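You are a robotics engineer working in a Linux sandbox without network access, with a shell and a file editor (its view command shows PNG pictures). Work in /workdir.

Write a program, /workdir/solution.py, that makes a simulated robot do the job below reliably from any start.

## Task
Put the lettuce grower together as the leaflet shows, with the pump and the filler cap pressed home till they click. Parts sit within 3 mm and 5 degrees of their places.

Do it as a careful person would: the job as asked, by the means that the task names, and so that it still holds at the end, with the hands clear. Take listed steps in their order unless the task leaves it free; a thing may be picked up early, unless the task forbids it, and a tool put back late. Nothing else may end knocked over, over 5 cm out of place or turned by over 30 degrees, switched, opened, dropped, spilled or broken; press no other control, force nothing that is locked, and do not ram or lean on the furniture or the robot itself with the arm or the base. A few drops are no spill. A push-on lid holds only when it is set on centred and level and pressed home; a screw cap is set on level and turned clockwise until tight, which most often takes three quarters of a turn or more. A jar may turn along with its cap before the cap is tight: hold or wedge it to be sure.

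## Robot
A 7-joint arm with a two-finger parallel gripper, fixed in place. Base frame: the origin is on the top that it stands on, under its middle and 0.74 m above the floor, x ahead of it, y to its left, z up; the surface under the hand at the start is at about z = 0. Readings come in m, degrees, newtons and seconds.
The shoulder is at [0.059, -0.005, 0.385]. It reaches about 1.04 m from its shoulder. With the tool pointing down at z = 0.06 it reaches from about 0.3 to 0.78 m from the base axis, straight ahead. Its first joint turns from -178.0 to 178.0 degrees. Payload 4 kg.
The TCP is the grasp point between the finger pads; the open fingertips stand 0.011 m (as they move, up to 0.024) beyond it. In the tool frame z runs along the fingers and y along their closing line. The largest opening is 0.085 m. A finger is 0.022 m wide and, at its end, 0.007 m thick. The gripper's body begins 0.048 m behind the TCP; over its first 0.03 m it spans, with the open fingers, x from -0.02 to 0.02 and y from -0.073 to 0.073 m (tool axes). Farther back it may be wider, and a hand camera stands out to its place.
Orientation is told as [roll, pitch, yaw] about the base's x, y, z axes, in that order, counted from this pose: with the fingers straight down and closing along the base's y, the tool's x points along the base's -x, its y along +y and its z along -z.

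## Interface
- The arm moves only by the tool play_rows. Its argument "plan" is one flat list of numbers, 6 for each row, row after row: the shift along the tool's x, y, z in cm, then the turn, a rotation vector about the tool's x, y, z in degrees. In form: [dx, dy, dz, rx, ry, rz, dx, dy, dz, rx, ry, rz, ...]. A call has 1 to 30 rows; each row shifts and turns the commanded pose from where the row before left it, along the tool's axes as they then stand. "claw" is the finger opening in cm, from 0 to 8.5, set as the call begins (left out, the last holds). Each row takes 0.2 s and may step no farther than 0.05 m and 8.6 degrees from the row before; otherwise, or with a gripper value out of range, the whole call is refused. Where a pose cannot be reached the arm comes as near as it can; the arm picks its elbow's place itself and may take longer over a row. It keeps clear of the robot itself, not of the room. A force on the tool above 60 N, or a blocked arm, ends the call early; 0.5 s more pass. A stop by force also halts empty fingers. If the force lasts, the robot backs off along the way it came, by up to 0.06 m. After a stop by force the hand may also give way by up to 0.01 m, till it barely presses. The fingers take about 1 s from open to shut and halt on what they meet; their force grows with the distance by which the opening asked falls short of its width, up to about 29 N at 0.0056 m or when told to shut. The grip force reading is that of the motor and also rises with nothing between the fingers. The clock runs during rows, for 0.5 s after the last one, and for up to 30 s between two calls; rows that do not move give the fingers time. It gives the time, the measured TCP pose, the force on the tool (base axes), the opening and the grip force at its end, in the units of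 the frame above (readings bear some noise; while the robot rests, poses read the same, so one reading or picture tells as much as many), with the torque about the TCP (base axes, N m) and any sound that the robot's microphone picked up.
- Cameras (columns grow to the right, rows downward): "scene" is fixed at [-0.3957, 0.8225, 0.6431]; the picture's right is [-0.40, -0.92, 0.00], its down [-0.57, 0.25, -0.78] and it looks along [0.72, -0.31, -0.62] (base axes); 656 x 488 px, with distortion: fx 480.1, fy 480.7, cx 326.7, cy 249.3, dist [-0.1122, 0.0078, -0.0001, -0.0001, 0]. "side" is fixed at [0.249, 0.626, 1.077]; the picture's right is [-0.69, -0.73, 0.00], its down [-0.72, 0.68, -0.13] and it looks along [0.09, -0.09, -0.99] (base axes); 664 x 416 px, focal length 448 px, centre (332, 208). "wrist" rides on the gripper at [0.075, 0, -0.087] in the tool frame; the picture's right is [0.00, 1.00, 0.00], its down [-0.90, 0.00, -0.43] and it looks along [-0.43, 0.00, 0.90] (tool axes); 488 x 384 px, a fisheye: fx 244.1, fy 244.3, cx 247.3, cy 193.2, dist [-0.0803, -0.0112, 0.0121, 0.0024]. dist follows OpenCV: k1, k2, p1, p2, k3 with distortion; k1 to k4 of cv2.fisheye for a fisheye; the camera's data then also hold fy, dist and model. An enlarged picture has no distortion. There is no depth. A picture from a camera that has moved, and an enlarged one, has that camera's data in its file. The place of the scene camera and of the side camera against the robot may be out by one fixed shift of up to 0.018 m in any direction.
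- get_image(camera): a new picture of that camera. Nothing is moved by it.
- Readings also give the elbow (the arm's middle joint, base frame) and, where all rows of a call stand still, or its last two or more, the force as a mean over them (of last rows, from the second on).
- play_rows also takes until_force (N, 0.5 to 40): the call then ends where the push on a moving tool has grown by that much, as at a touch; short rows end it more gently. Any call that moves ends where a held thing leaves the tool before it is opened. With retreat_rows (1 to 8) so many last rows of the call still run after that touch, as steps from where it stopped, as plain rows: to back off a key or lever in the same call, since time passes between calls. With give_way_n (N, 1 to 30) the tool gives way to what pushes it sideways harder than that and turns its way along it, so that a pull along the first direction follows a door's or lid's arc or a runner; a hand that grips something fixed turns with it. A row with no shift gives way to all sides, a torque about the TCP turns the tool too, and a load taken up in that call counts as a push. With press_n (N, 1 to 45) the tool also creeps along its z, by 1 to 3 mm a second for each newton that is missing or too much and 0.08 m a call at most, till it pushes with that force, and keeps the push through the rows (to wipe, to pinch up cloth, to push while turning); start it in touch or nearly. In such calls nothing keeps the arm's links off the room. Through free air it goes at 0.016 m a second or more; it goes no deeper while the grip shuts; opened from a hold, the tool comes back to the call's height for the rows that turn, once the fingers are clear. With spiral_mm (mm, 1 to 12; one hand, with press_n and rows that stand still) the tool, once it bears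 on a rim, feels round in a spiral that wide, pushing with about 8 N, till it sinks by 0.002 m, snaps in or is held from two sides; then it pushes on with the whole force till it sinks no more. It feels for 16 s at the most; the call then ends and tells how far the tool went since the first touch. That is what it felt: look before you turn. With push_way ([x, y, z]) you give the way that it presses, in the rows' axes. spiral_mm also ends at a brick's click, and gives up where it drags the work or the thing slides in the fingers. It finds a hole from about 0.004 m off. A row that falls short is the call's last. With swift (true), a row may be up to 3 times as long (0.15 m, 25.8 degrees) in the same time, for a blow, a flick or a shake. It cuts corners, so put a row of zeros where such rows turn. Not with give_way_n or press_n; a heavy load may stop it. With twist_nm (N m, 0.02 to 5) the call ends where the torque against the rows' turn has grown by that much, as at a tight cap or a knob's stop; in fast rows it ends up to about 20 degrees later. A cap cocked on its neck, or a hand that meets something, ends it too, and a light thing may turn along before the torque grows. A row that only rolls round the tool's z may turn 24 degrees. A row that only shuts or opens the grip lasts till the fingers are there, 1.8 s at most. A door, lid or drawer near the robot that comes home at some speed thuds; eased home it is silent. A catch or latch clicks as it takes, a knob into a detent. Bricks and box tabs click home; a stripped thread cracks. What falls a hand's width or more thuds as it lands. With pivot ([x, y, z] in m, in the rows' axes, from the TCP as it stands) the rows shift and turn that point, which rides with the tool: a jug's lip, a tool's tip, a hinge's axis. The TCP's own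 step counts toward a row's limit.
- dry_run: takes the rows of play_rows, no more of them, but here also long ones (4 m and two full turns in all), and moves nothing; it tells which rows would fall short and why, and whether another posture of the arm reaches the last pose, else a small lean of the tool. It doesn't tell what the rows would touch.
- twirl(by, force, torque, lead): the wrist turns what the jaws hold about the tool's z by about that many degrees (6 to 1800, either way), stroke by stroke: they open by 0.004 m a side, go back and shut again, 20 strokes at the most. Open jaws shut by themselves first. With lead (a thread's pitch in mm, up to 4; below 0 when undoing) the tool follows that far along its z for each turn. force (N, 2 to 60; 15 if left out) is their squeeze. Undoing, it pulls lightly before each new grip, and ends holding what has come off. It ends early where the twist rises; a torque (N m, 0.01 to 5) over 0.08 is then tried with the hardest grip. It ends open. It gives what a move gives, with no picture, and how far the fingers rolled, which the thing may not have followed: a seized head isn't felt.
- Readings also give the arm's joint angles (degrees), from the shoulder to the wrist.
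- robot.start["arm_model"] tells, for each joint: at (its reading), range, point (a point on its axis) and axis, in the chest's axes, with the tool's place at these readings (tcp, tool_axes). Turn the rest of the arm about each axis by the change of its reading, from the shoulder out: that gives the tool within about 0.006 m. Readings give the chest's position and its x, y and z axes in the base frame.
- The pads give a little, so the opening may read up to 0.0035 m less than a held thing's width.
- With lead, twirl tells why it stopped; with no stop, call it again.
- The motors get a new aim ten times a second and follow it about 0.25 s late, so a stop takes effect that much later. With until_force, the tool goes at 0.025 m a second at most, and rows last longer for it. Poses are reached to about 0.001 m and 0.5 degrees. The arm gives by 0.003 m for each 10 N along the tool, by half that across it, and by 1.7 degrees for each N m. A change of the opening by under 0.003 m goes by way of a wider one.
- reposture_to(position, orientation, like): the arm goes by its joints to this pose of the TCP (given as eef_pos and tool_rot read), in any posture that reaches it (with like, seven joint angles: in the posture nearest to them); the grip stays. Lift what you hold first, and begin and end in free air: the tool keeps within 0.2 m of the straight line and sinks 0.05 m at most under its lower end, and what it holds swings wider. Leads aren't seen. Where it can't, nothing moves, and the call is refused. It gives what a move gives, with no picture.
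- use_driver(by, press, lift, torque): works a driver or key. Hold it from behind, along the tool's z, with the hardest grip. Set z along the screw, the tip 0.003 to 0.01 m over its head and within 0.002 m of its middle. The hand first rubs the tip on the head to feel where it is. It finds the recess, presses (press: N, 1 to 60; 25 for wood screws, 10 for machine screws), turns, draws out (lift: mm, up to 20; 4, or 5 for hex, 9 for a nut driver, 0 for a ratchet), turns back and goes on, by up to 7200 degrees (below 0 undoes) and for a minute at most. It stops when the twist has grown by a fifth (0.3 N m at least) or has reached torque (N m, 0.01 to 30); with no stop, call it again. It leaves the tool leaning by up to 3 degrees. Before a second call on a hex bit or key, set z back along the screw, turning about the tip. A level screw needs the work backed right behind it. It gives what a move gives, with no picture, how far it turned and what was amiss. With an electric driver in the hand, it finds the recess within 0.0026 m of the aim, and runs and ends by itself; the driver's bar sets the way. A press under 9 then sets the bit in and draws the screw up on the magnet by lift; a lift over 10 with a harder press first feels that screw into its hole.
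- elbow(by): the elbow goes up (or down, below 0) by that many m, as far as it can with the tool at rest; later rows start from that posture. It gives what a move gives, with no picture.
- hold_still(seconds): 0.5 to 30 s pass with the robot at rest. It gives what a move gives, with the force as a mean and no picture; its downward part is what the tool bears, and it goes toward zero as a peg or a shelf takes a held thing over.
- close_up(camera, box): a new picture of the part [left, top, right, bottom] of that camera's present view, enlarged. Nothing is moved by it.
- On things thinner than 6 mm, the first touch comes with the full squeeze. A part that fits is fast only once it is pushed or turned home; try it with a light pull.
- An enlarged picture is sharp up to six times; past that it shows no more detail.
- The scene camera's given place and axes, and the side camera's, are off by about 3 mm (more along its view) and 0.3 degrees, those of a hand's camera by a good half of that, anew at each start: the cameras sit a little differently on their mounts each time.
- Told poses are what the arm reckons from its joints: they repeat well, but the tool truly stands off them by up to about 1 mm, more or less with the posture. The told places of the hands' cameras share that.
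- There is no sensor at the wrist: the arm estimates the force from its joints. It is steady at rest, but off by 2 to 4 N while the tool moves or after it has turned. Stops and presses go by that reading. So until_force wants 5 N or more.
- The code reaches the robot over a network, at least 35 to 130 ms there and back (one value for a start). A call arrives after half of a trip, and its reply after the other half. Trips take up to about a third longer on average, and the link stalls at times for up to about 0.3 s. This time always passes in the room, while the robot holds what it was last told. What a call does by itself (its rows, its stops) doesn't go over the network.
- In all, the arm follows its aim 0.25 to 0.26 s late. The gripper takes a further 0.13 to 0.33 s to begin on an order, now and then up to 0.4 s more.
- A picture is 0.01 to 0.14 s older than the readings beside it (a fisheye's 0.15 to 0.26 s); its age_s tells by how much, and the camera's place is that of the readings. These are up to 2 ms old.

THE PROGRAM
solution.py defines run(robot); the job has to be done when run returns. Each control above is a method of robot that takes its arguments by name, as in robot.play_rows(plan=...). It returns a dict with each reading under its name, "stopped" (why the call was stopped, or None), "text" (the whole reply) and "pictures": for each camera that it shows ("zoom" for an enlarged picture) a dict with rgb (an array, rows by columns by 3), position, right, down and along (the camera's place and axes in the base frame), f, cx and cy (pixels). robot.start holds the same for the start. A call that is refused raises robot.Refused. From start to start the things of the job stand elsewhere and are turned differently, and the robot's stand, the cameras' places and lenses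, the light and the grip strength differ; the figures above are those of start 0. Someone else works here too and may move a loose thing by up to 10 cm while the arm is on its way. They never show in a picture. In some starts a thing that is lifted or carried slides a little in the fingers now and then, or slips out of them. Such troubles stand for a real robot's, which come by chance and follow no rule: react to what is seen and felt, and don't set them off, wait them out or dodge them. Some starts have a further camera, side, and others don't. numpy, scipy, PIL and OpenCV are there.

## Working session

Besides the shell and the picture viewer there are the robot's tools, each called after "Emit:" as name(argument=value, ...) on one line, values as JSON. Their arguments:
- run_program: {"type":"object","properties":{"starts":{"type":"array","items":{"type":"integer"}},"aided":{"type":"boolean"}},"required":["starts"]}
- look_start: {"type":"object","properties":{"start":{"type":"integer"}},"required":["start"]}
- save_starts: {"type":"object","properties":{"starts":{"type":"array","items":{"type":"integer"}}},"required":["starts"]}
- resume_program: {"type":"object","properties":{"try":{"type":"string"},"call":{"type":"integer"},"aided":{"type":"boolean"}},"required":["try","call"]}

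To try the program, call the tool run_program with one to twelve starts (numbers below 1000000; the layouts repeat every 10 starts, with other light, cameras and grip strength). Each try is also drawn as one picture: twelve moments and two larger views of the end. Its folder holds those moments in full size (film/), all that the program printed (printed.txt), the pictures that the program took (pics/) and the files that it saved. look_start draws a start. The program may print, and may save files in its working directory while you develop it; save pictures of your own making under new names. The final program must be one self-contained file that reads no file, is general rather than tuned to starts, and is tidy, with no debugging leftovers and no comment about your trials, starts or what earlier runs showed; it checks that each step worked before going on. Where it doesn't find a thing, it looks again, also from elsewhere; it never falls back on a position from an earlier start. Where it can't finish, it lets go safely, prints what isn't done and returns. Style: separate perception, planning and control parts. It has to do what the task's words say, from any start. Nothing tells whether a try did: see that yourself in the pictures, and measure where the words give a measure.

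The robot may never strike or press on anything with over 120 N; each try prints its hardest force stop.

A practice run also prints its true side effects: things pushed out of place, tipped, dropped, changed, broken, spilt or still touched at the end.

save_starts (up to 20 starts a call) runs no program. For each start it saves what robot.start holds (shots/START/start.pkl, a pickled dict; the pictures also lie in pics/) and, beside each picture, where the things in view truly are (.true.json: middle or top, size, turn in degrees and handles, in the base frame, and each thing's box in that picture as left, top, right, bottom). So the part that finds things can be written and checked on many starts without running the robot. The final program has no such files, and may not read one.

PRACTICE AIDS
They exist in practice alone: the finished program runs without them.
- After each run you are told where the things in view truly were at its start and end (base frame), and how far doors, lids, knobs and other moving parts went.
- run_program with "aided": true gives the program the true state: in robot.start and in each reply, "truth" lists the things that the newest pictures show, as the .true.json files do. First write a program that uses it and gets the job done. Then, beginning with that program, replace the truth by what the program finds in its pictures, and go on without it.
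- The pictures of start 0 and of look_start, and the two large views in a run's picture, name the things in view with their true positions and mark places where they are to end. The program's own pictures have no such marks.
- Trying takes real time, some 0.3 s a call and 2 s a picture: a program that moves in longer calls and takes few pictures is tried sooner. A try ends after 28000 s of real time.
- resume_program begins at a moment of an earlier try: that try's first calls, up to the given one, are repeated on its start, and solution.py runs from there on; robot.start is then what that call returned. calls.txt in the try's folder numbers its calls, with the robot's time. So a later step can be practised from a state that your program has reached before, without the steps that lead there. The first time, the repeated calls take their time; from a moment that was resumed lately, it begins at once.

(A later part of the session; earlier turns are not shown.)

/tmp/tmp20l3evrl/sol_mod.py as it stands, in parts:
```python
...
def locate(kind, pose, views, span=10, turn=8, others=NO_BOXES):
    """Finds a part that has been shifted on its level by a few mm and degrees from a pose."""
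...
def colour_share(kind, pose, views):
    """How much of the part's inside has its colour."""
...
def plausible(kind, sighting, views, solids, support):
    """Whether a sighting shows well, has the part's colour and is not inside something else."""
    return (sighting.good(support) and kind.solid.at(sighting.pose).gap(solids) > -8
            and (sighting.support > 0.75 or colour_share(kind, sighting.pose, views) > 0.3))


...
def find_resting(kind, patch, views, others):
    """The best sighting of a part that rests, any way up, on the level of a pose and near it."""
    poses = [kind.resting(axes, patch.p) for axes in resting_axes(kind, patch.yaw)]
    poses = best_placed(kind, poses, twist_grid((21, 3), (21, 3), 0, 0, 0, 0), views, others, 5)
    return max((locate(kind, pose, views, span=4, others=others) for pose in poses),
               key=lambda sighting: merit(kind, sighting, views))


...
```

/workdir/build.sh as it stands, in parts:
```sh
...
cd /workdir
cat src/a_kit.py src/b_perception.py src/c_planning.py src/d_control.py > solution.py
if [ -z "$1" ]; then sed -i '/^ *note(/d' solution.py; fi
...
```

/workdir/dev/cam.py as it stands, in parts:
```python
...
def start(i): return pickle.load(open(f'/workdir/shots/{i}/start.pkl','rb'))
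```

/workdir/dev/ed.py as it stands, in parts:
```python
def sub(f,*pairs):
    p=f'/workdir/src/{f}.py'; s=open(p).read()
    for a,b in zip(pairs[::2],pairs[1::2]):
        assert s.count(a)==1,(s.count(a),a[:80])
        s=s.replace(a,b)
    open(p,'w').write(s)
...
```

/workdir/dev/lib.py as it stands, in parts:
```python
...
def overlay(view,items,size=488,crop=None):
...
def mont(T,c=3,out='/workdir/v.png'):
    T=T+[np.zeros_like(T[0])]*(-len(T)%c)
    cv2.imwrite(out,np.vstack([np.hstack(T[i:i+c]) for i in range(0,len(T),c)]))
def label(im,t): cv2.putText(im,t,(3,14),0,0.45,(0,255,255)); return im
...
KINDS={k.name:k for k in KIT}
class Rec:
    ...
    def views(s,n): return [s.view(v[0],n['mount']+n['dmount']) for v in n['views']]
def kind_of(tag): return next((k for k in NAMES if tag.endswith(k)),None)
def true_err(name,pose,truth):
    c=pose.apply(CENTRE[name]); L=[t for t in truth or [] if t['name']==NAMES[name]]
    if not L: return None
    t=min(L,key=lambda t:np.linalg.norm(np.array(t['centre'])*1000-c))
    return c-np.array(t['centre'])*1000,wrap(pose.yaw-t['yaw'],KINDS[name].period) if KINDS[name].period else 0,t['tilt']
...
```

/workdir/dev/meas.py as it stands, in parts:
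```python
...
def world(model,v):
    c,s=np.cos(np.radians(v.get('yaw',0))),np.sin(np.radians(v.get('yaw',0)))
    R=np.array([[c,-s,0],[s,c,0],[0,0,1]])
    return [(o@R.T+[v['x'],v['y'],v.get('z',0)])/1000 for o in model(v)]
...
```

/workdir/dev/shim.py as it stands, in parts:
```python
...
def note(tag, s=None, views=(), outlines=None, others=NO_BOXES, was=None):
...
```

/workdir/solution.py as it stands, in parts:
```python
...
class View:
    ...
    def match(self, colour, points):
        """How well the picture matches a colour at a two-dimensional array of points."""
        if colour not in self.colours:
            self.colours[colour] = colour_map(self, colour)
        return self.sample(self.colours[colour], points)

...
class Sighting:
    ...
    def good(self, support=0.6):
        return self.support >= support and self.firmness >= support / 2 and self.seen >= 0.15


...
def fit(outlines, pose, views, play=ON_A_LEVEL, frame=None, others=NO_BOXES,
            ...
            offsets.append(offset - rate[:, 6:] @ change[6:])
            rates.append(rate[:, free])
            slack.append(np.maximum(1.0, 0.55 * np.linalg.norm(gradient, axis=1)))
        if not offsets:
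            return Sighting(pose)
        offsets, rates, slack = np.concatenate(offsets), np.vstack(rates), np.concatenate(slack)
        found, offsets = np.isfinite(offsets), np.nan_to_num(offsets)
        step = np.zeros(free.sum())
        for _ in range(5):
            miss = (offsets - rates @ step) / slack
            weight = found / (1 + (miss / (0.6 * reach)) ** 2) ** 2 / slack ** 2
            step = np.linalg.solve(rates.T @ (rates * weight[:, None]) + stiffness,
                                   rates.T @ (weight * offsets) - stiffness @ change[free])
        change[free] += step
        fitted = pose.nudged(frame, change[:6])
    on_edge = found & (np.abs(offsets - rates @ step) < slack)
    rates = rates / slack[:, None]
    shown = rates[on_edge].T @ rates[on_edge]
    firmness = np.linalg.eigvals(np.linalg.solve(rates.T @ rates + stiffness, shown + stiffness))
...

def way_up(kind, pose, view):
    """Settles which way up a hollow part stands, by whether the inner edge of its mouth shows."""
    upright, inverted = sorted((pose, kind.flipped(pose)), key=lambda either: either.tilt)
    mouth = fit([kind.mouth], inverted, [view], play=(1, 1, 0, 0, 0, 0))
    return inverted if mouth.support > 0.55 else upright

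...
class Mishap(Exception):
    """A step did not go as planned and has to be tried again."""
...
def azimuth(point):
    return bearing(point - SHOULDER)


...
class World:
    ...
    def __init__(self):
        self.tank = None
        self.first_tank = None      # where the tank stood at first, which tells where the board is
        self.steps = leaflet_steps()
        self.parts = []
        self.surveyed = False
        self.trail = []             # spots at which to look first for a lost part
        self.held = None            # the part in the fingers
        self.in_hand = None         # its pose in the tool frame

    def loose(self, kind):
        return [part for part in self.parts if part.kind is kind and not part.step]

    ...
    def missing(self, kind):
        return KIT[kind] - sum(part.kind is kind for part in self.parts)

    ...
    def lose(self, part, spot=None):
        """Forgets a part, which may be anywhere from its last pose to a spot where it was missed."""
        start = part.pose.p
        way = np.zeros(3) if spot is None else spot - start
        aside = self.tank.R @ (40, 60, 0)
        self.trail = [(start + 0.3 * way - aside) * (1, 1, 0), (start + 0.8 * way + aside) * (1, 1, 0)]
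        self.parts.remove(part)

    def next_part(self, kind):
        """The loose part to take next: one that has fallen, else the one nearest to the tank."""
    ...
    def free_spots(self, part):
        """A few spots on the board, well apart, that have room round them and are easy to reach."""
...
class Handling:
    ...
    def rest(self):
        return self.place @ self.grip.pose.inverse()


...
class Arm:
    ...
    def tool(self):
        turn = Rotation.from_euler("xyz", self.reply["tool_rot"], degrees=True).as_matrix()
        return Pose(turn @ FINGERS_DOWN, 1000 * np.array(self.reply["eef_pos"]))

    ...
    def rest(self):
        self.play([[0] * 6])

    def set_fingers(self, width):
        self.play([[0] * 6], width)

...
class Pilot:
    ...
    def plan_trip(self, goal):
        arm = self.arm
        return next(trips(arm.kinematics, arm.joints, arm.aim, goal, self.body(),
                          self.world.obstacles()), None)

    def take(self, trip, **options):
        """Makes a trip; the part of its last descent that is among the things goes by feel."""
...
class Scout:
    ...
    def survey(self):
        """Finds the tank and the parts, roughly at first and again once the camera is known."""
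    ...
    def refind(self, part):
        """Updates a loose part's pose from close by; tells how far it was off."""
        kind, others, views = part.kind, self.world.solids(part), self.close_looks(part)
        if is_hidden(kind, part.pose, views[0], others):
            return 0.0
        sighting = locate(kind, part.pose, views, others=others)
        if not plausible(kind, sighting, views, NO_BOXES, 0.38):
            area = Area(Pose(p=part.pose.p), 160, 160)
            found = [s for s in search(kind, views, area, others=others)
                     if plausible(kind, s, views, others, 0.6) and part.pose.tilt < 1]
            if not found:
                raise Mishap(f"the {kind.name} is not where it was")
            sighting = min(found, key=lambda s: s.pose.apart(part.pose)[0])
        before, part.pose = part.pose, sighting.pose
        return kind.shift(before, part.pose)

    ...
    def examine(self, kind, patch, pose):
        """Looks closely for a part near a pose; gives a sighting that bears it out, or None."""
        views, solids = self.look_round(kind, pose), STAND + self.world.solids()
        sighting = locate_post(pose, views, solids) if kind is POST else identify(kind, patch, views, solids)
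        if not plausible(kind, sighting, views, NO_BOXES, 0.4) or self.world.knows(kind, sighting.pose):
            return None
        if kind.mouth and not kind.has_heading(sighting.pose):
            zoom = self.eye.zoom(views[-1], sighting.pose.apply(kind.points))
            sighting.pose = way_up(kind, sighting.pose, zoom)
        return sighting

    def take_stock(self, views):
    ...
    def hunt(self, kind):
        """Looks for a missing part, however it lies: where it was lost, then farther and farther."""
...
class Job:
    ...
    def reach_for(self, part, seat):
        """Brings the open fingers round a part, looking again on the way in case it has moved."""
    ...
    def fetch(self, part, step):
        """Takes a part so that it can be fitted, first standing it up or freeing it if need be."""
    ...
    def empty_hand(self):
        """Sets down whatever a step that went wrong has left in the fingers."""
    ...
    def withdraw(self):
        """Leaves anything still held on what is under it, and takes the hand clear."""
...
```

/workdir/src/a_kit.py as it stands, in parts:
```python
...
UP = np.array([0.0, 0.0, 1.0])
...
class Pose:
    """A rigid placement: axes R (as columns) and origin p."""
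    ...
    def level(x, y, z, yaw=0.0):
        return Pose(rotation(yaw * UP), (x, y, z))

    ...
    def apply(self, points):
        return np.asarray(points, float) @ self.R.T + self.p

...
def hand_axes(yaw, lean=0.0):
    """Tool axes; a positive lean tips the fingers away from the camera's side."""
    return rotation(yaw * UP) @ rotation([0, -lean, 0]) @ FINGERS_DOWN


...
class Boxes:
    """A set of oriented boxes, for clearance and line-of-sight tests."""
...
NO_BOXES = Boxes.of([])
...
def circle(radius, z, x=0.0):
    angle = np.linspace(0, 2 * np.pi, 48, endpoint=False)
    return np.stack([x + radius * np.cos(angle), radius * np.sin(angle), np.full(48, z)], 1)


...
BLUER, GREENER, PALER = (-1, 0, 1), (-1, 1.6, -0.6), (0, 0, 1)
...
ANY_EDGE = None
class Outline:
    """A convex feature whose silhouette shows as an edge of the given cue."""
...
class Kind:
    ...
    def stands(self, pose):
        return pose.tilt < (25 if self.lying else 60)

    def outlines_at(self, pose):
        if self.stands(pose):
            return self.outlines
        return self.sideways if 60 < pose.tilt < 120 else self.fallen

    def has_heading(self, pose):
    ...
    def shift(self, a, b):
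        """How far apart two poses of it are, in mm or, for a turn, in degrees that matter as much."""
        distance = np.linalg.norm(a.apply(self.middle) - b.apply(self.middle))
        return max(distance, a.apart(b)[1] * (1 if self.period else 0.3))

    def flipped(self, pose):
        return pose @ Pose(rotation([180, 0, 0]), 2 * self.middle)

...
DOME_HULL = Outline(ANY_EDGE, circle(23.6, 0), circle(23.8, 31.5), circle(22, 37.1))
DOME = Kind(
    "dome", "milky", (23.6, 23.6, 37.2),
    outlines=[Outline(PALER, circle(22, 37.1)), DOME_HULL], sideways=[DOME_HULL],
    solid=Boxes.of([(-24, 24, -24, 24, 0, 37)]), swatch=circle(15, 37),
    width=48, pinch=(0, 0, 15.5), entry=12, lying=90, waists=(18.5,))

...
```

```bash
cd /workdir/dev; cat > t_dome4.py <<'EOF'
from lib import *
from multiprocessing import Pool
r=Rec('067_start30127')
H=DOME_HULL
VAR={'old':DOME.outlines,'hull':[H],
 'mouthP':[Outline(PALER,circle(23.3,0)),H],
 'mouthA':[Outline(ANY_EDGE,circle(23.4,0)),H],
 'bothA':[Outline(ANY_EDGE,circle(23.4,0)),Outline(ANY_EDGE,circle(22,37.1)),H],
 'topA':[Outline(ANY_EDGE,circle(22,37.1)),H],
 'hullB':[Outline(BLUER,*[H.points])],
 'hullBA':[Outline(BLUER,*[H.points]),H],
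}
def one(name):
    DOME.sideways=VAR[name]; res=[]; fp=[]; hov=[]; known=None
    for n in r.notes:
        if n['tag']=='set down':
            s=n['snap']; P=Pose(*s['aim'])@Pose(*s['in_hand']); 
            if abs(P.tilt-90)<10: known=P.R[:,2]
        if n['tag'] in('found dome','refind dome') and n['call']>255:
            P=Pose(*n['pose']); V=r.views(n); e=true_err('dome',P,n['truth']); others=Boxes(*n['others'])
            real=np.linalg.norm(e[0])<10
            if real and e[2]!=90: continue
            if n['tag']=='refind dome':
                Q=P if P.R[:,2]@known>0 else DOME.flipped(P); s=locate(DOME,Q,V); hov.append((s.support,s.firmness,colour_share(DOME,s.pose,V),np.linalg.norm(true_err('dome',s.pose,n['truth'])[0][:2]),np.degrees(np.arccos(s.pose.R[:,2]@known)))); continue
            patch=Pose.level(*P.apply(DOME.middle)[:2],12,0); s=find_resting(DOME,patch,V,others)
            if real: res.append(f'{np.degrees(np.arccos(np.clip(s.pose.R[:,2]@known,-1,1))):.0f}/{s.support:.2f}')
            else: fp.append(f'{s.support:.2f}{"!" if plausible(DOME,s,V,NO_BOXES,0.4) else ""}')
    hov=np.array(hov)
    return f'{name}\n  found {" ".join(res)}\n  false {" ".join(fp)}\n  hover min {hov.min(0).round(2).tolist()} med {np.median(hov,0).round(2).tolist()} max {hov.max(0).round(2).tolist()}'
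if __name__=='__main__':
    with Pool(2) as P:
        for o in P.imap(one,sys.argv[1:] or VAR): print(o,flush=True)
EOF
grep -n "^PALER\|^DARKER\|^BLUER\|^DULLER\|^ANY_EDGE\|^GREENER\|^BROWNER" ../src/a_kit.py; time timeout 560 python3 t_dome4.py
```

```text
217:BLUER, GREENER, PALER = (-1, 0, 1), (-1, 1.6, -0.6), (0, 0, 1)
218:DARKER, DULLER, BROWNER = (-0.33, -0.33, -0.33), (-1, 0, 0), (0.5, -1, -0.5)
219:ANY_EDGE = None
old
  found 180/0.61 178/0.63 179/0.65 180/0.65 179/0.60 178/0.57 1/0.66 178/0.53 178/0.61 179/0.57 1/0.69 177/0.60 178/0.59 178/0.59
  false 0.45! 0.48! 0.32 0.00 0.33 0.47! 0.00
  hover min [0.27, 0.19, 0.25, 0.54, 0.3] med [0.41, 0.28, 0.5, 7.45, 0.56] max [0.62, 0.38, 0.6, 11.85, 1.37]
hull
  found 180/0.69 179/0.76 179/0.77 178/0.73 178/0.72 178/0.70 87/0.64 178/0.68 1/0.78 1/0.77 179/0.76 178/0.70 178/0.73 86/0.63
  false 0.57! 0.57! 0.24 0.00 0.32 0.43 0.00
  hover min [0.79, 0.55, 0.25, 0.29, 0.22] med [0.89, 0.82, 0.57, 0.86, 0.56] max [0.98, 0.95, 0.61, 1.85, 2.32]
mouthP
  found 178/0.50 179/0.64 179/0.64 178/0.62 179/0.60 179/0.57 179/0.61 178/0.57 178/0.59 179/0.59 179/0.61 177/0.60 179/0.61 179/0.59
  false 0.39 0.42! 0.29 0.00 0.33 0.48 0.00
  hover min [0.53, 0.18, 0.26, 0.3, 0.3] med [0.64, 0.35, 0.53, 1.01, 0.82] max [0.75, 0.49, 0.61, 2.04, 3.48]
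mouthA
  found 179/0.71 179/0.72 179/0.71 178/0.69 179/0.69 179/0.65 87/0.60 178/0.64 179/0.67 0/0.72 0/0.77 177/0.66 178/0.67 88/0.61
  false 0.39 0.55! 0.28 0.00 0.34 0.49 0.00
  hover min [0.72, 0.46, 0.25, 0.22, 0.21] med [0.79, 0.61, 0.54, 0.85, 0.45] max [0.91, 0.78, 0.61, 1.66, 0.91]
bothA
  found 179/0.63 179/0.72 179/0.71 179/0.70 179/0.67 179/0.67 179/0.70 178/0.64 179/0.70 0/0.74 1/0.77 178/0.70 179/0.71 179/0.68
  false 0.45! 0.60! 0.27 0.00 0.35 0.49! 0.00
  hover min [0.62, 0.38, 0.25, 0.26, 0.21] med [0.67, 0.48, 0.57, 0.69, 0.5] max [0.8, 0.54, 0.61, 1.68, 1.25]
topA
  found 179/0.74 1/0.80 179/0.76 179/0.77 179/0.71 178/0.67 179/0.73 178/0.67 1/0.75 1/0.78 178/0.74 178/0.74 179/0.77 179/0.68
  false 0.50! 0.49! 0.39 0.00 0.32 0.52! 0.00
  hover min [0.6, 0.36, 0.25, 0.31, 0.21] med [0.71, 0.47, 0.57, 0.77, 0.7] max [0.89, 0.68, 0.61, 1.94, 2.72]
hullB
  found 178/0.58 178/0.67 179/0.79 178/0.77 178/0.76 178/0.71 179/0.72 178/0.70 178/0.67 1/0.76 179/0.73 177/0.68 178/0.72 178/0.70
  false 0.30 0.53! 0.29 0.00 0.22 0.28 0.00
  hover min [0.49, 0.18, 0.26, 0.11, 0.76] med [0.63, 0.47, 0.57, 1.06, 4.39] max [0.93, 0.8, 0.61, 1.91, 5.35]
hullBA
  found 179/0.62 178/0.73 179/0.78 179/0.73 178/0.74 178/0.70 179/0.71 178/0.68 178/0.68 1/0.76 179/0.74 177/0.69 178/0.72 178/0.70
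  false 0.30 0.50! 0.29 0.00 0.22 0.28 0.00
  hover min [0.59, 0.45, 0.25, 0.27, 0.23] med [0.71, 0.56, 0.56, 0.9, 0.76] max [0.89, 0.76, 0.61, 1.59, 1.9]
real	1m36.041s
user	2m37.626s
sys	0m0.899s
```

```bash
cd /workdir/dev; python3 - <<'EOF'
from ed import *
sub('a_kit','''        if self.stands(pose):
            return self.outlines
        return self.sideways if 60 < pose.tilt < 120 else self.fallen
''','''        return self.outlines if self.stands(pose) else self.sideways if self.lies(pose) else self.fallen
''',
'''    def outlines_at(self, pose):''','''    def lies(self, pose):
        return bool(self.lying) and 60 < pose.tilt < 120

    def outlines_at(self, pose):''',
'''    outlines=[Outline(PALER, circle(22, 37.1)), DOME_HULL], sideways=[DOME_HULL],
''','''    outlines=[Outline(PALER, circle(22, 37.1)), DOME_HULL],
    sideways=[Outline(ANY_EDGE, circle(22, 37.1)), DOME_HULL],
''')
sub('b_perception','''def way_up(kind, pose, view):''','''def keep_ends(kind, sighting, before, views, others):
    """A lying part's ends may look alike; they are taken not to have swapped since an earlier pose."""
    if not (kind.lies(before) and kind.lies(sighting.pose)) or sighting.pose.R[:, 2] @ before.R[:, 2] > -0.7:
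        return sighting
    flipped = locate(kind, kind.flipped(sighting.pose), views, span=4, others=others)
    return flipped if flipped.support > sighting.support - 0.2 else sighting


def way_up(kind, pose, view):''')
sub('c_planning','''        self.trail = []             # spots at which to look first for a lost part
''','''        self.trail = []             # spots at which to look first for a lost part
        self.lost_pose = Pose()     # how it lay, unless it fell
''',
'''        self.parts.remove(part)

    def next_part''','''        self.lost_pose = part.pose if spot is None else Pose()
        self.parts.remove(part)

    def next_part''')
sub('d_control','''            sighting.pose = way_up(kind, sighting.pose, zoom)
        return sighting
''','''            sighting.pose = way_up(kind, sighting.pose, zoom)
        return keep_ends(kind, sighting, self.world.lost_pose, views, solids)
''',
'''        if not plausible(kind, sighting, views, NO_BOXES, 0.38):
            area''','''        stayed = sighting.good(0.55) and kind.shift(part.pose, sighting.pose) < 4
        if not stayed and not plausible(kind, sighting, views, NO_BOXES, 0.38):
            area''',
'''        for _ in range(5):
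            handling = self.reach_for(part, seat)
            if handling is None:''','''        for _ in range(8):
            handling = self.reach_for(part, seat)
            if handling is None:''')
EOF
grep -n "^class Pose" -A14 ../src/a_kit.py
cat > x8.py <<'EOF'

# experiment: tip small parts out of a tilted hand, then recover them till they are held ready to fit
TIPPED = [DOME, DOME, DOME]
def experiment(job):
    w, arm, pilot, scout = job.world, job.arm, job.pilot, job.scout
    rng = np.random.default_rng(int(np.asarray(arm.robot.start['pictures']['wrist']['rgb']).sum()) + SEED)
    scout.survey()
    def truly(kind, p):
        T = arm.robot.get_image(camera='wrist').get('truth') or []
        T = [t for t in T if t['name'].endswith(kind.name)]
        t = min(T, key=lambda t: np.linalg.norm(np.array(t['centre']) * 1000 - p), default=None)
        return t and t['tilt']
    for kind in TIPPED:
        step = next(s for s in w.steps if s.kind is kind)
        part = rng.choice(w.loose(kind)); job.fetch(part, step)
        for _ in range(40):
            spot = w.free_spots(part)[rng.integers(2)]
            goal = Pose(hand_axes(azimuth(spot) + 180 * rng.integers(2) + rng.uniform(-60, 60), -rng.uniform(45, 75)), spot + rng.uniform(80, 130) * UP)
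            trip = pilot.plan_trip(goal)
            if trip: break
        pilot.take(trip); arm.set_fingers(arm.width + 20); arm.rest(); arm.set_fingers(0)
        others = list(w.parts); n0 = len(REC['calls']); log = []
        for attempt in range(7):
            try:
                if w.held: job.empty_hand()
                if w.missing(kind): scout.hunt(kind)
                part = next((p for p in w.loose(kind) if p not in others), None) or part
                if part not in w.parts: raise Mishap('not found')
                log.append(f'tilt {part.pose.tilt:.0f}')
                try: job.fetch(part, step)
                except Mishap:
                    if not w.held and part in w.parts: w.lose(part)
                    raise
                log.append(f'HELD true tilt {truly(kind, arm.tool.p)}'); job.empty_hand(); break
            except Mishap as m:
                note('mishap', str(m)); log.append(str(m)); arm.aim = arm.tool
        print(kind.name, n0, len(REC['calls']) - n0, 'calls', log)
        if not log[-1].startswith('HELD'): break
    job.withdraw()
SEED = 1
EOF
cd ..; ./build.sh shim x8
```

```text
49:class Pose:
50-    """A rigid placement: axes R (as columns) and origin p."""
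51-
52-    def __init__(self, R=np.eye(3), p=(0, 0, 0)):
53-        self.R = np.array(R, float)
54-        self.p = np.array(p, float)
55-
56-    @staticmethod
57-    def level(x, y, z, yaw=0.0):
58-        return Pose(rotation(yaw * UP), (x, y, z))
59-
60-    def __matmul__(self, other):
61-        R = self.R @ other.R
62-        return Pose(1.5 * R - 0.5 * R @ R.T @ R, self.apply(other.p))   # keeps the axes square
63-
```

Emit:
run_program(starts=[30127,5,12,21], aided=true)

```text
start 30127: the program ran to its end; ended at 1179 s after 446 calls; force stops 0; side effects: none; picture: runs/068_start30127/film.png
truly, at the start (base frame, m): grow deck middle [0.138, 0.298, 0.027], turned -90.0 degrees; net basket middle [0.572, 0.203, 0.04], turned -180.0 degrees; seed pod middle [0.567, 0.293, 0.043], turned -180.0 degrees; clear dome middle [0.452, 0.403, 0.031], turned -180.0 degrees; net basket middle [0.652, 0.203, 0.04], turned -180.0 degrees; seed pod middle [0.647, 0.293, 0.043], turned -180.0 degrees; clear dome middle [0.537, 0.403, 0.031], turned -180.0 degrees; net basket middle [0.732, 0.203, 0.04], turned -180.0 degrees; seed pod middle [0.727, 0.293, 0.043], turned -180.0 degrees; clear dome middle [0.622, 0.403, 0.031], turned -180.0 degrees; lamp post middle [0.737, 0.403, 0.122], turned -180.0 degrees; lamp hood middle [-0.012, 0.303, 0.024], turned -90.0 degrees; water pump middle [0.267, 0.398, 0.036], turned -180.0 degrees; filler cap middle [0.347, 0.398, 0.02], turned -180.0 degrees; grower tank middle [0.372, 0.245, 0.051], turned -180.0 degrees; grower board middle [0.362, 0.303, 0.019], turned -180.0 degrees
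truly, at the end (base frame, m): grow deck middle [0.138, 0.298, 0.027], turned -90.0 degrees; net basket middle [0.572, 0.203, 0.04], turned -180.0 degrees; seed pod middle [0.567, 0.293, 0.043], turned -180.0 degrees; clear dome middle [0.452, 0.403, 0.031], turned -180.0 degrees; net basket middle [0.652, 0.203, 0.04], turned -180.0 degrees; seed pod middle [0.647, 0.293, 0.043], turned -180.0 degrees; clear dome middle [0.617, 0.369, 0.031], turned -52.0 degrees; net basket middle [0.732, 0.203, 0.04], turned -180.0 degrees; seed pod middle [0.727, 0.293, 0.043], turned -180.0 degrees; clear dome middle [0.346, 0.358, 0.031], turned -167.0 degrees; lamp post middle [0.737, 0.403, 0.122], turned -180.0 degrees; lamp hood middle [-0.012, 0.303, 0.024], turned -90.0 degrees; water pump middle [0.267, 0.398, 0.036], turned -180.0 degrees; filler cap middle [0.541, 0.369, 0.02], turned 164.0 degrees; grower tank middle [0.388, 0.243, 0.051], turned 179.0 degrees; grower board middle [0.362, 0.303, 0.019], turned -180.0 degrees
60 78 117 139 161 dome 37 219 calls ['tilt 90', 'no grip on the dome is free and within reach', 'tilt 126', 'no grip on the dome is free and within reach', 'tilt 180', 'the dome is not where it was', 'tilt 180', 'the dome is not where it was', 'tilt 180', 'the dome is not where it was', 'tilt 180', 'HELD true tilt 0']
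317 335 353 371 389 407 442 dome 271 173 calls ['tilt 180', 'the dome is not where it was', 'tilt 180', 'the dome is not where it was', 'tilt 180', 'the dome is not where it was', 'tilt 180', 'the dome is not where it was', 'tilt 180', 'the dome is not where it was', 'tilt 180', 'the dome is not where it was', 'tilt 90', 'the fingers have not closed on the dome']

start 5: the program ran to its end; ended at 653 s after 205 calls; force stops 0; side effects: none; picture: runs/068_start5/film.png
truly, at the start (base frame, m): grow deck middle [0.138, 0.298, 0.027], turned -90.0 degrees; net basket middle [0.572, 0.203, 0.04], turned -180.0 degrees; seed pod middle [0.567, 0.293, 0.043], turned -180.0 degrees; clear dome middle [0.452, 0.403, 0.031], turned -180.0 degrees; net basket middle [0.652, 0.203, 0.04], turned -180.0 degrees; seed pod middle [0.647, 0.293, 0.043], turned -180.0 degrees; clear dome middle [0.537, 0.403, 0.031], turned -180.0 degrees; net basket middle [0.732, 0.203, 0.04], turned -180.0 degrees; seed pod middle [0.727, 0.293, 0.043], turned -180.0 degrees; clear dome middle [0.622, 0.403, 0.031], turned -180.0 degrees; lamp post middle [0.737, 0.403, 0.122], turned -180.0 degrees; lamp hood middle [-0.012, 0.303, 0.024], turned -90.0 degrees; water pump middle [0.267, 0.398, 0.036], turned -180.0 degrees; filler cap middle [0.347, 0.398, 0.02], turned -180.0 degrees; grower tank middle [0.372, 0.245, 0.051], turned -180.0 degrees; grower board middle [0.362, 0.303, 0.019], turned -180.0 degrees
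truly, at the end (base frame, m): grow deck middle [0.138, 0.298, 0.027], turned -90.0 degrees; net basket middle [0.572, 0.203, 0.04], turned -180.0 degrees; seed pod middle [0.567, 0.293, 0.043], turned -180.0 degrees; clear dome middle [0.454, 0.405, 0.031], turned -178.0 degrees; net basket middle [0.652, 0.203, 0.04], turned -180.0 degrees; seed pod middle [0.647, 0.293, 0.043], turned -180.0 degrees; clear dome middle [0.43, 0.363, 0.031], turned 5.0 degrees; net basket middle [0.732, 0.203, 0.04], turned -180.0 degrees; seed pod middle [0.727, 0.293, 0.043], turned -180.0 degrees; clear dome middle [0.622, 0.403, 0.031], turned -180.0 degrees; lamp post middle [0.737, 0.403, 0.122], turned -180.0 degrees; lamp hood middle [-0.012, 0.303, 0.024], turned -90.0 degrees; water pump middle [0.267, 0.398, 0.036], turned -180.0 degrees; filler cap middle [0.347, 0.398, 0.02], turned -180.0 degrees; grower tank middle [0.372, 0.245, 0.051], turned -180.0 degrees; grower board middle [0.362, 0.303, 0.019], turned -180.0 degrees
82 101 122 141 160 182 201 dome 37 166 calls ['tilt 90', 'no grip on the dome is free and within reach', 'tilt 87', 'no grip on the dome is free and within reach', 'tilt 142', 'no grip on the dome is free and within reach', 'tilt 112', 'no grip on the dome is free and within reach', 'tilt 143', 'no grip on the dome is free and within reach', 'tilt 90', 'no grip on the dome is free and within reach', 'tilt 139', 'no grip on the dome is free and within reach']

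start 12: the program ran to its end; ended at 673 s after 229 calls; force stops 0; side effects: none; picture: runs/068_start12/film.png
truly, at the start (base frame, m): grow deck middle [0.088, 0.448, 0.027], turned -90.0 degrees; net basket middle [0.522, 0.353, 0.04], turned -180.0 degrees; seed pod middle [0.517, 0.443, 0.043], turned -180.0 degrees; clear dome middle [0.402, 0.553, 0.031], turned -180.0 degrees; net basket middle [0.602, 0.353, 0.04], turned -180.0 degrees; seed pod middle [0.597, 0.443, 0.043], turned -180.0 degrees; clear dome middle [0.487, 0.553, 0.031], turned -180.0 degrees; net basket middle [0.682, 0.353, 0.04], turned -180.0 degrees; seed pod middle [0.677, 0.443, 0.043], turned -180.0 degrees; clear dome middle [0.572, 0.553, 0.031], turned -180.0 degrees; lamp post middle [0.687, 0.553, 0.122], turned -180.0 degrees; lamp hood middle [-0.062, 0.453, 0.024], turned -90.0 degrees; water pump middle [0.217, 0.548, 0.036], turned -180.0 degrees; filler cap middle [0.297, 0.548, 0.02], turned -180.0 degrees; grower leaflet middle [0.386, 0.108, 0.133], turned 167.0 degrees; grower tank middle [0.322, 0.395, 0.051], turned -180.0 degrees
truly, at the end (base frame, m): grow deck middle [0.088, 0.448, 0.027], turned -90.0 degrees; net basket middle [0.522, 0.353, 0.04], turned -180.0 degrees; seed pod middle [0.517, 0.443, 0.043], turned -180.0 degrees; clear dome middle [0.402, 0.553, 0.031], turned -180.0 degrees; net basket middle [0.602, 0.353, 0.04], turned -180.0 degrees; seed pod middle [0.597, 0.443, 0.043], turned -180.0 degrees; clear dome middle [0.487, 0.553, 0.031], turned -180.0 degrees; net basket middle [0.682, 0.353, 0.04], turned -180.0 degrees; seed pod middle [0.677, 0.443, 0.043], turned -180.0 degrees; clear dome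 middle [0.007, 0.544, 0.036], turned 43.0 degrees; lamp post middle [0.687, 0.553, 0.122], turned -180.0 degrees; lamp hood middle [-0.058, 0.482, 0.024], turned -91.0 degrees; water pump middle [0.217, 0.548, 0.036], turned -180.0 degrees; filler cap middle [0.297, 0.548, 0.02], turned -180.0 degrees
59 97 119 167 186 207 225 dome 37 190 calls ['tilt 153', 'no grip on the dome is free and within reach', 'tilt 90', 'the fingers have not closed on the dome', 'tilt 90', 'the dome is not where it was', 'tilt 90', 'the dome is not where it was', 'tilt 90', 'no grip on the dome is free and within reach', 'tilt 90', 'no grip on the dome is free and within reach', 'tilt 90', 'no grip on the dome is free and within reach']

start 21: the program ran to its end; ended at 90 s after 33 calls; force stops 0; side effects: lg dome0 is still touched; grower leaflet is still touched; picture: runs/068_start21/film.png
truly, at the start (base frame, m): grow deck middle [0.138, 0.298, 0.027], turned -90.0 degrees; net basket middle [0.572, 0.203, 0.04], turned -180.0 degrees; seed pod middle [0.567, 0.293, 0.043], turned -180.0 degrees; clear dome middle [0.452, 0.403, 0.031], turned -180.0 degrees; net basket middle [0.652, 0.203, 0.04], turned -180.0 degrees; seed pod middle [0.647, 0.293, 0.043], turned -180.0 degrees; clear dome middle [0.537, 0.403, 0.031], turned -180.0 degrees; net basket middle [0.732, 0.203, 0.04], turned -180.0 degrees; seed pod middle [0.727, 0.293, 0.043], turned -180.0 degrees; clear dome middle [0.622, 0.403, 0.031], turned -180.0 degrees; lamp post middle [0.737, 0.403, 0.122], turned -180.0 degrees; lamp hood middle [-0.012, 0.303, 0.024], turned -90.0 degrees; water pump middle [0.267, 0.398, 0.036], turned -180.0 degrees; filler cap middle [0.347,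 0.398, 0.02], turned -180.0 degrees; grower tank middle [0.372, 0.245, 0.051], turned -180.0 degrees; grower board middle [0.362, 0.303, 0.019], turned -180.0 degrees
truly, at the end (base frame, m): grow deck middle [0.138, 0.298, 0.027], turned -90.0 degrees; net basket middle [0.572, 0.203, 0.04], turned -180.0 degrees; seed pod middle [0.567, 0.293, 0.043], turned -180.0 degrees; clear dome middle [0.553, 0.272, 0.172], turned 48.0 degrees; net basket middle [0.652, 0.203, 0.04], turned -180.0 degrees; seed pod middle [0.647, 0.293, 0.043], turned -180.0 degrees; clear dome middle [0.537, 0.403, 0.031], turned -180.0 degrees; net basket middle [0.732, 0.203, 0.04], turned -180.0 degrees; seed pod middle [0.727, 0.293, 0.043], turned -180.0 degrees; clear dome middle [0.622, 0.403, 0.031], turned -180.0 degrees; lamp post middle [0.737, 0.403, 0.122], turned -180.0 degrees; lamp hood middle [-0.012, 0.303, 0.024], turned -90.0 degrees; water pump middle [0.267, 0.398, 0.036], turned -180.0 degrees; filler cap middle [0.347, 0.398, 0.02], turned -180.0 degrees; grower tank middle [0.372, 0.245, 0.051], turned -180.0 degrees; grower board middle [0.362, 0.303, 0.019], turned -180.0 degrees
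Traceback (most recent call last):
  File "solution.py", line 2526, in run
    globals().get('experiment', Job.run)(job)
    ~~~~~~~~~~~~~~~~~~~~~~~~~~~~~~~~~~~~^^^^^
  File "solution.py", line 2552, in experiment
    pilot.take(trip); arm.set_fingers(arm.width + 20); arm.rest(); arm.set_fingers(0)
    ~~~~~~~~~~^^^^^^
  File "solution.py", line 1838, in take
    self.follow([*legs, [goal.moved(depth * UP)]], **options)
    ~~~~~~~~~~~^^^^^^^^^^^^^^^^^^^^^^^^^^^^^^^^^^^^^^^^^^^^^^
  File "solution.py", line 1793, in follow
    raise Mishap(f"the arm stopped short: {self.arm.reply['stopped']}")
<run_path>.Mishap: the arm stopped short: stopped in row 18: the arm was blocked (forearm on something outside); the commanded pose is now the measured one
```

```bash
cd /workdir; cp final_v6.py solution.py; cd dev; cat > t_x8.py <<'EOF'
from lib import *
import re
r=Rec(sys.argv[1]); a,b=int(sys.argv[2]),int(sys.argv[3]); pat=sys.argv[4] if len(sys.argv)>4 else 'found|refind|between|mishap|event|set down|descent'
for n in r.notes:
    if a<=n['call']<=b and re.match(pat,n['tag']):
        if 'pose' in n:
            P=Pose(*n['pose']); k=kind_of(n['tag']); e=true_err(k,P,n['truth'])
            print(f"{n['call']:4d} {n['tag']:13s} s{n['q'][0]:.2f} f{n['q'][1]:.2f} v{n['q'][2]:.2f} at {P.apply(KINDS[k].middle).round().astype(int).tolist()} t{P.tilt:.0f}"+(f" | err {np.linalg.norm(e[0]):.0f} t{e[2]}" if e else ''))
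        else: print(n['call'],n['tag'],n['text'][:110])
EOF
echo 30127; python3 t_x8.py 068_start30127 36 180; echo 5; python3 t_x8.py 068_start5 36 125; echo 12; python3 t_x8.py 068_start12 36 190
```

```text
30127
  52 found dome    s0.37 f0.31 v1.00 at [275, 266, 40] t90 | err 134 t180
  56 found dome    s0.37 f0.30 v0.99 at [273, 265, 40] t90 | err 137 t180
  60 found dome    s0.42 f0.24 v0.76 at [267, 219, 40] t90 | err 178 t180
60 mishap no grip on the dome is free and within reach
  70 found dome    s0.60 f0.20 v0.93 at [269, 261, 26] t126 | err 142 t180
  74 found dome    s0.39 f0.33 v0.90 at [262, 256, 40] t90 | err 150 t180
  78 found dome    s0.34 f0.21 v0.88 at [279, 219, 40] t90 | err 172 t180
78 mishap no grip on the dome is free and within reach
  91 found dome    s0.59 f0.17 v0.95 at [270, 263, 28] t131 | err 140 t180
  95 found dome    s0.83 f0.79 v1.00 at [356, 371, 30] t180 | err 2 t180
  99 refind filler cap s0.97 f0.95 v1.00 at [328, 415, 20] t0 | err 1 t0
 105 between filler cap s0.86 f0.74 v1.00 at [328, 415, 20] t0 | err 1 t0
111 set down 0.0 [-0.6, -0.1, 1.4]
 117 refind dome   s0.53 f0.61 v1.00 at [358, 371, 30] t180 | err 2 t180
117 mishap the dome is not where it was
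 127 found dome    s0.36 f0.28 v0.95 at [267, 261, 40] t90 | err 143 t180
 131 found dome    s0.43 f0.20 v0.87 at [255, 250, 55] t129 | err 160 t180
 135 found dome    s0.78 f0.74 v1.00 at [356, 371, 30] t180 | err 2 t180
 139 refind dome   s0.49 f0.51 v1.00 at [358, 371, 30] t180 | err 2 t180
139 mishap the dome is not where it was
 149 found dome    s0.35 f0.27 v0.97 at [268, 266, 40] t90 | err 138 t180
 153 found dome    s0.44 f0.13 v0.61 at [256, 220, 40] t90 | err 182 t180
 157 found dome    s0.77 f0.71 v1.00 at [356, 371, 30] t180 | err 2 t180
 161 refind dome   s0.50 f0.58 v1.00 at [358, 371, 30] t180 | err 2 t180
161 mishap the dome is not where it was
 171 found dome    s0.35 f0.30 v0.98 at [272, 264, 40] t90 | err 137 t180
 175 found dome    s0.48 f0.24 v0.87 at [256, 250, 54] t132 | err 160 t180
 179 found dome    s0.80 f0.75 v1.00 at [356, 371, 30] t180 | err 2 t180
5
  52 found dome    s0.33 f0.18 v1.00 at [278, 262, 40] t90 | err 183 t180
  56 found dome    s0.54 f0.51 v0.39 at [256, 296, 40] t90 | err 187 t180
  60 found dome    s0.34 f0.20 v0.77 at [269, 219, 40] t90 | err 216 t180
  74 found dome    s0.29 f0.25 v0.76 at [329, 206, 40] t90 | err 187 t180
  78 found dome    s0.40 f0.26 v0.68 at [265, 304, 40] t90 | err 176 t180
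  82 found dome    s0.34 f0.17 v1.00 at [381, 227, 40] t90 | err 146 t180
82 mishap no grip on the dome is free and within reach
  92 found dome    s0.60 f0.30 v0.94 at [271, 260, 29] t149 | err 190 t180
  96 found dome    s0.55 f0.14 v0.83 at [268, 252, 29] t155 | err 196 t180
 101 found dome    s0.67 f0.27 v0.46 at [173, 181, 21] t87 | err 315 t180
101 mishap no grip on the dome is free and within reach
 111 found dome    s0.60 f0.25 v0.92 at [270, 259, 27] t142 | err 191 t180
 115 found dome    s0.53 f0.15 v0.85 at [272, 251, 32] t161 | err 194 t180
 122 found dome    s0.36 f0.25 v0.76 at [100, 247, 36] t90 | err 350 t180
122 mishap no grip on the dome is free and within reach
12
  51 found dome    s0.43 f0.28 v0.86 at [216, 411, 40] t90 | err 234 t0
  55 found dome    s0.39 f0.22 v0.71 at [209, 401, 40] t90 | err 246 t0
  59 found dome    s0.74 f0.48 v1.00 at [11, 545, 38] t153 | err 2 t152
59 mishap no grip on the dome is free and within reach
  69 found dome    s0.46 f0.36 v0.98 at [8, 544, 36] t90 | err 3 t152
  73 found dome    s0.30 f0.19 v0.73 at [51, 505, 36] t90 | err 58 t152
  77 found dome    s0.31 f0.24 v0.82 at [128, 562, 36] t90 | err 119 t152
  79 refind dome   s0.44 f0.24 v1.00 at [5, 543, 36] t90 | err 6 t152
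  85 between dome  s0.32 f0.17 v1.00 at [4, 545, 36] t90 | err 6 t152
85 descent None
  90 refind dome   s0.40 f0.27 v1.00 at [5, 543, 36] t90 | err 6 t152
97 mishap the fingers have not closed on the dome
 107 found dome    s0.48 f0.40 v0.99 at [5, 544, 36] t90 | err 2 t157
 111 found dome    s0.28 f0.14 v0.81 at [127, 561, 36] t90 | err 121 t157
 115 found dome    s0.40 f0.28 v0.73 at [51, 495, 36] t90 | err 65 t157
 119 refind dome   s0.38 f0.27 v1.00 at [2, 541, 36] t90 | err 6 t157
119 mishap the dome is not where it was
 129 found dome    s0.36 f0.20 v0.81 at [128, 562, 36] t90 | err 123 t157
 133 found dome    s0.48 f0.39 v0.99 at [5, 545, 36] t90 | err 2 t157
 137 found dome    s0.26 f0.19 v0.77 at [45, 484, 36] t90 | err 71 t157
 141 refind dome   s0.43 f0.27 v1.00 at [2, 543, 36] t90 | err 5 t157
 147 between dome  s0.36 f0.27 v1.00 at [4, 541, 36] t90 | err 5 t157
147 descent None
 153 refind dome   s0.52 f0.35 v0.99 at [7, 546, 36] t90 | err 1 t157
 159 between dome  s0.38 f0.27 v0.99 at [8, 550, 36] t90 | err 6 t157
159 descent None
 167 refind dome   s0.37 f0.22 v0.96 at [7, 545, 36] t90 | err 1 t157
167 mishap the dome is not where it was
 178 found dome    s0.55 f0.34 v0.86 at [-89, 572, 36] t90 | err 100 t157
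 182 found dome    s0.46 f0.36 v0.99 at [5, 545, 36] t90 | err 3 t157
 186 found dome    s0.44 f0.23 v0.87 at [-27, 476, 36] t90 | err 76 t157
186 mishap no grip on the dome is free and within reach
```

```bash
cd /workdir/dev; cat > t_v.py <<'EOF'
from lib import *
T=[]
for spec in sys.argv[1:]:
    run,calls=spec.split(':'); r=Rec(run)
    for c in calls.split(','):
        n=[n for n in r.notes if n['call']==int(c) and 'pose' in n][0]; k=KINDS[kind_of(n['tag'])]
        P=Pose(*n['pose']); V=r.views(n); print(run,c,n['tag'],'colour %.2f'%colour_share(k,P,V))
        T.append(label(overlay(V[0],[([Outline(c_,p) for c_,p in n['outlines']],P)],330,(P.apply(k.middle),60)),f"{run[9:]} {c} {n['tag']} {n['q'][0]:.2f}"))
mont(T,4)
EOF
python3 t_v.py 068_start30127:95,117,317,335,70 068_start5:56,92,101 068_start12:59,69,79,178; python3 t_x8.py 068_start30127 270 445 | awk '!/found/ || /err [0-9] /' | tail -22; sed -n 300,345p ../src/b_perception.py
```

```text
068_start30127 95 found dome colour 0.77
068_start30127 117 refind dome colour 0.06
068_start30127 317 refind dome colour 0.07
068_start30127 335 refind dome colour 0.09
068_start30127 70 found dome colour 0.98
068_start5 56 found dome colour 0.28
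068_start5 92 found dome colour 0.99
068_start5 101 found dome colour 0.74
068_start12 59 found dome colour 1.00
068_start12 69 found dome colour 0.58
068_start12 79 refind dome colour 0.51
068_start12 178 found dome colour 1.00
300 set down -0.4 [-0.5, -1.6, -0.6]
 306 refind dome   s0.56 f0.60 v1.00 at [346, 357, 30] t180 | err 1 t180
 312 between dome  s0.35 f0.22 v0.91 at [360, 342, 30] t180 | err 21 t180
312 descent None
 317 refind dome   s0.48 f0.49 v1.00 at [346, 357, 30] t180 | err 2 t180
317 mishap the dome is not where it was
 331 found dome    s0.70 f0.63 v1.00 at [345, 357, 30] t180 | err 2 t180
 335 refind dome   s0.52 f0.55 v1.00 at [347, 356, 30] t180 | err 2 t180
335 mishap the dome is not where it was
 349 found dome    s0.84 f0.79 v1.00 at [345, 357, 30] t180 | err 2 t180
 353 refind dome   s0.55 f0.57 v1.00 at [346, 357, 30] t180 | err 2 t180
353 mishap the dome is not where it was
 367 found dome    s0.81 f0.77 v1.00 at [344, 357, 30] t180 | err 2 t180
 371 refind dome   s0.53 f0.57 v1.00 at [346, 357, 30] t180 | err 2 t180
371 mishap the dome is not where it was
 385 found dome    s0.80 f0.76 v1.00 at [344, 357, 30] t180 | err 2 t180
 389 refind dome   s0.54 f0.55 v1.00 at [346, 357, 30] t180 | err 2 t180
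389 mishap the dome is not where it was
 403 found dome    s0.78 f0.76 v1.00 at [344, 357, 30] t180 | err 2 t180
 407 refind dome   s0.52 f0.56 v1.00 at [346, 357, 30] t180 | err 2 t180
407 mishap the dome is not where it was
442 mishap the fingers have not closed on the dome
    red, green, blue = np.moveaxis(np.log(view.rgb + 4), -1, 0)
    u, v, light = green - red, blue - red, (red + green) / 2
    wood = (np.abs(u + 0.27) < 0.15) & (v < -0.5) & (light > 3.5)
    light = light - (np.median(light[wood]) if wood.any() else 4.8)
    plain = ramp(v, -0.58, -0.42) * ramp(u, 0.18, 0.08) * ramp(v, 0.2, 0.08)
    if colour == "blue":
        return ramp(v, -0.05, 0.2) * ramp(u - v, 0.1, -0.05)
    if colour == "green":
        return ramp(u, 0.0, 0.2) * ramp(u - v, 0.3, 0.6)
    if colour == "brown":
        return ramp(light, -0.3, -0.7) * ramp(u, -0.12, -0.25)
    if colour == "grey":
        return plain * ramp(light, 0.3, -0.1)
    return plain * ramp(light, -0.9, -0.4)


@dataclass
class Area:
    """A rectangle of the table to search in."""
    frame: Pose
    half_x: float
    half_y: float

    def covers(self, point):
        return (np.abs(self.frame.inverse().apply(point)[:2]) < (self.half_x, self.half_y)).all()


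class Map:
    """A grid of cells over an area, on a level plane."""

    def __init__(self, area, z, cell):
        self.cell = cell
        x, y = np.meshgrid(*[np.arange(-half, half + cell / 2, cell)
                             for half in (area.half_x, area.half_y)])
        self.points = area.frame.at_height(z).apply(np.stack([x, y, 0 * x], -1))

    def seen_in(self, view, others=NO_BOXES):
        """Which cells a picture shows, and not from too flat an angle."""
        seen = unit(view.camera.p - self.points)[..., 2] > 0.5
        seen[seen] = view.sees(self.points[seen], others)
        return seen

    def peaks(self, score, spacing, count, least):
        size = 2 * int(spacing / self.cell) + 1
        tops = (score >= cv2.dilate(score, np.ones((size, size), np.uint8))) & (score > least)
        cells = np.argwhere(tops)
```

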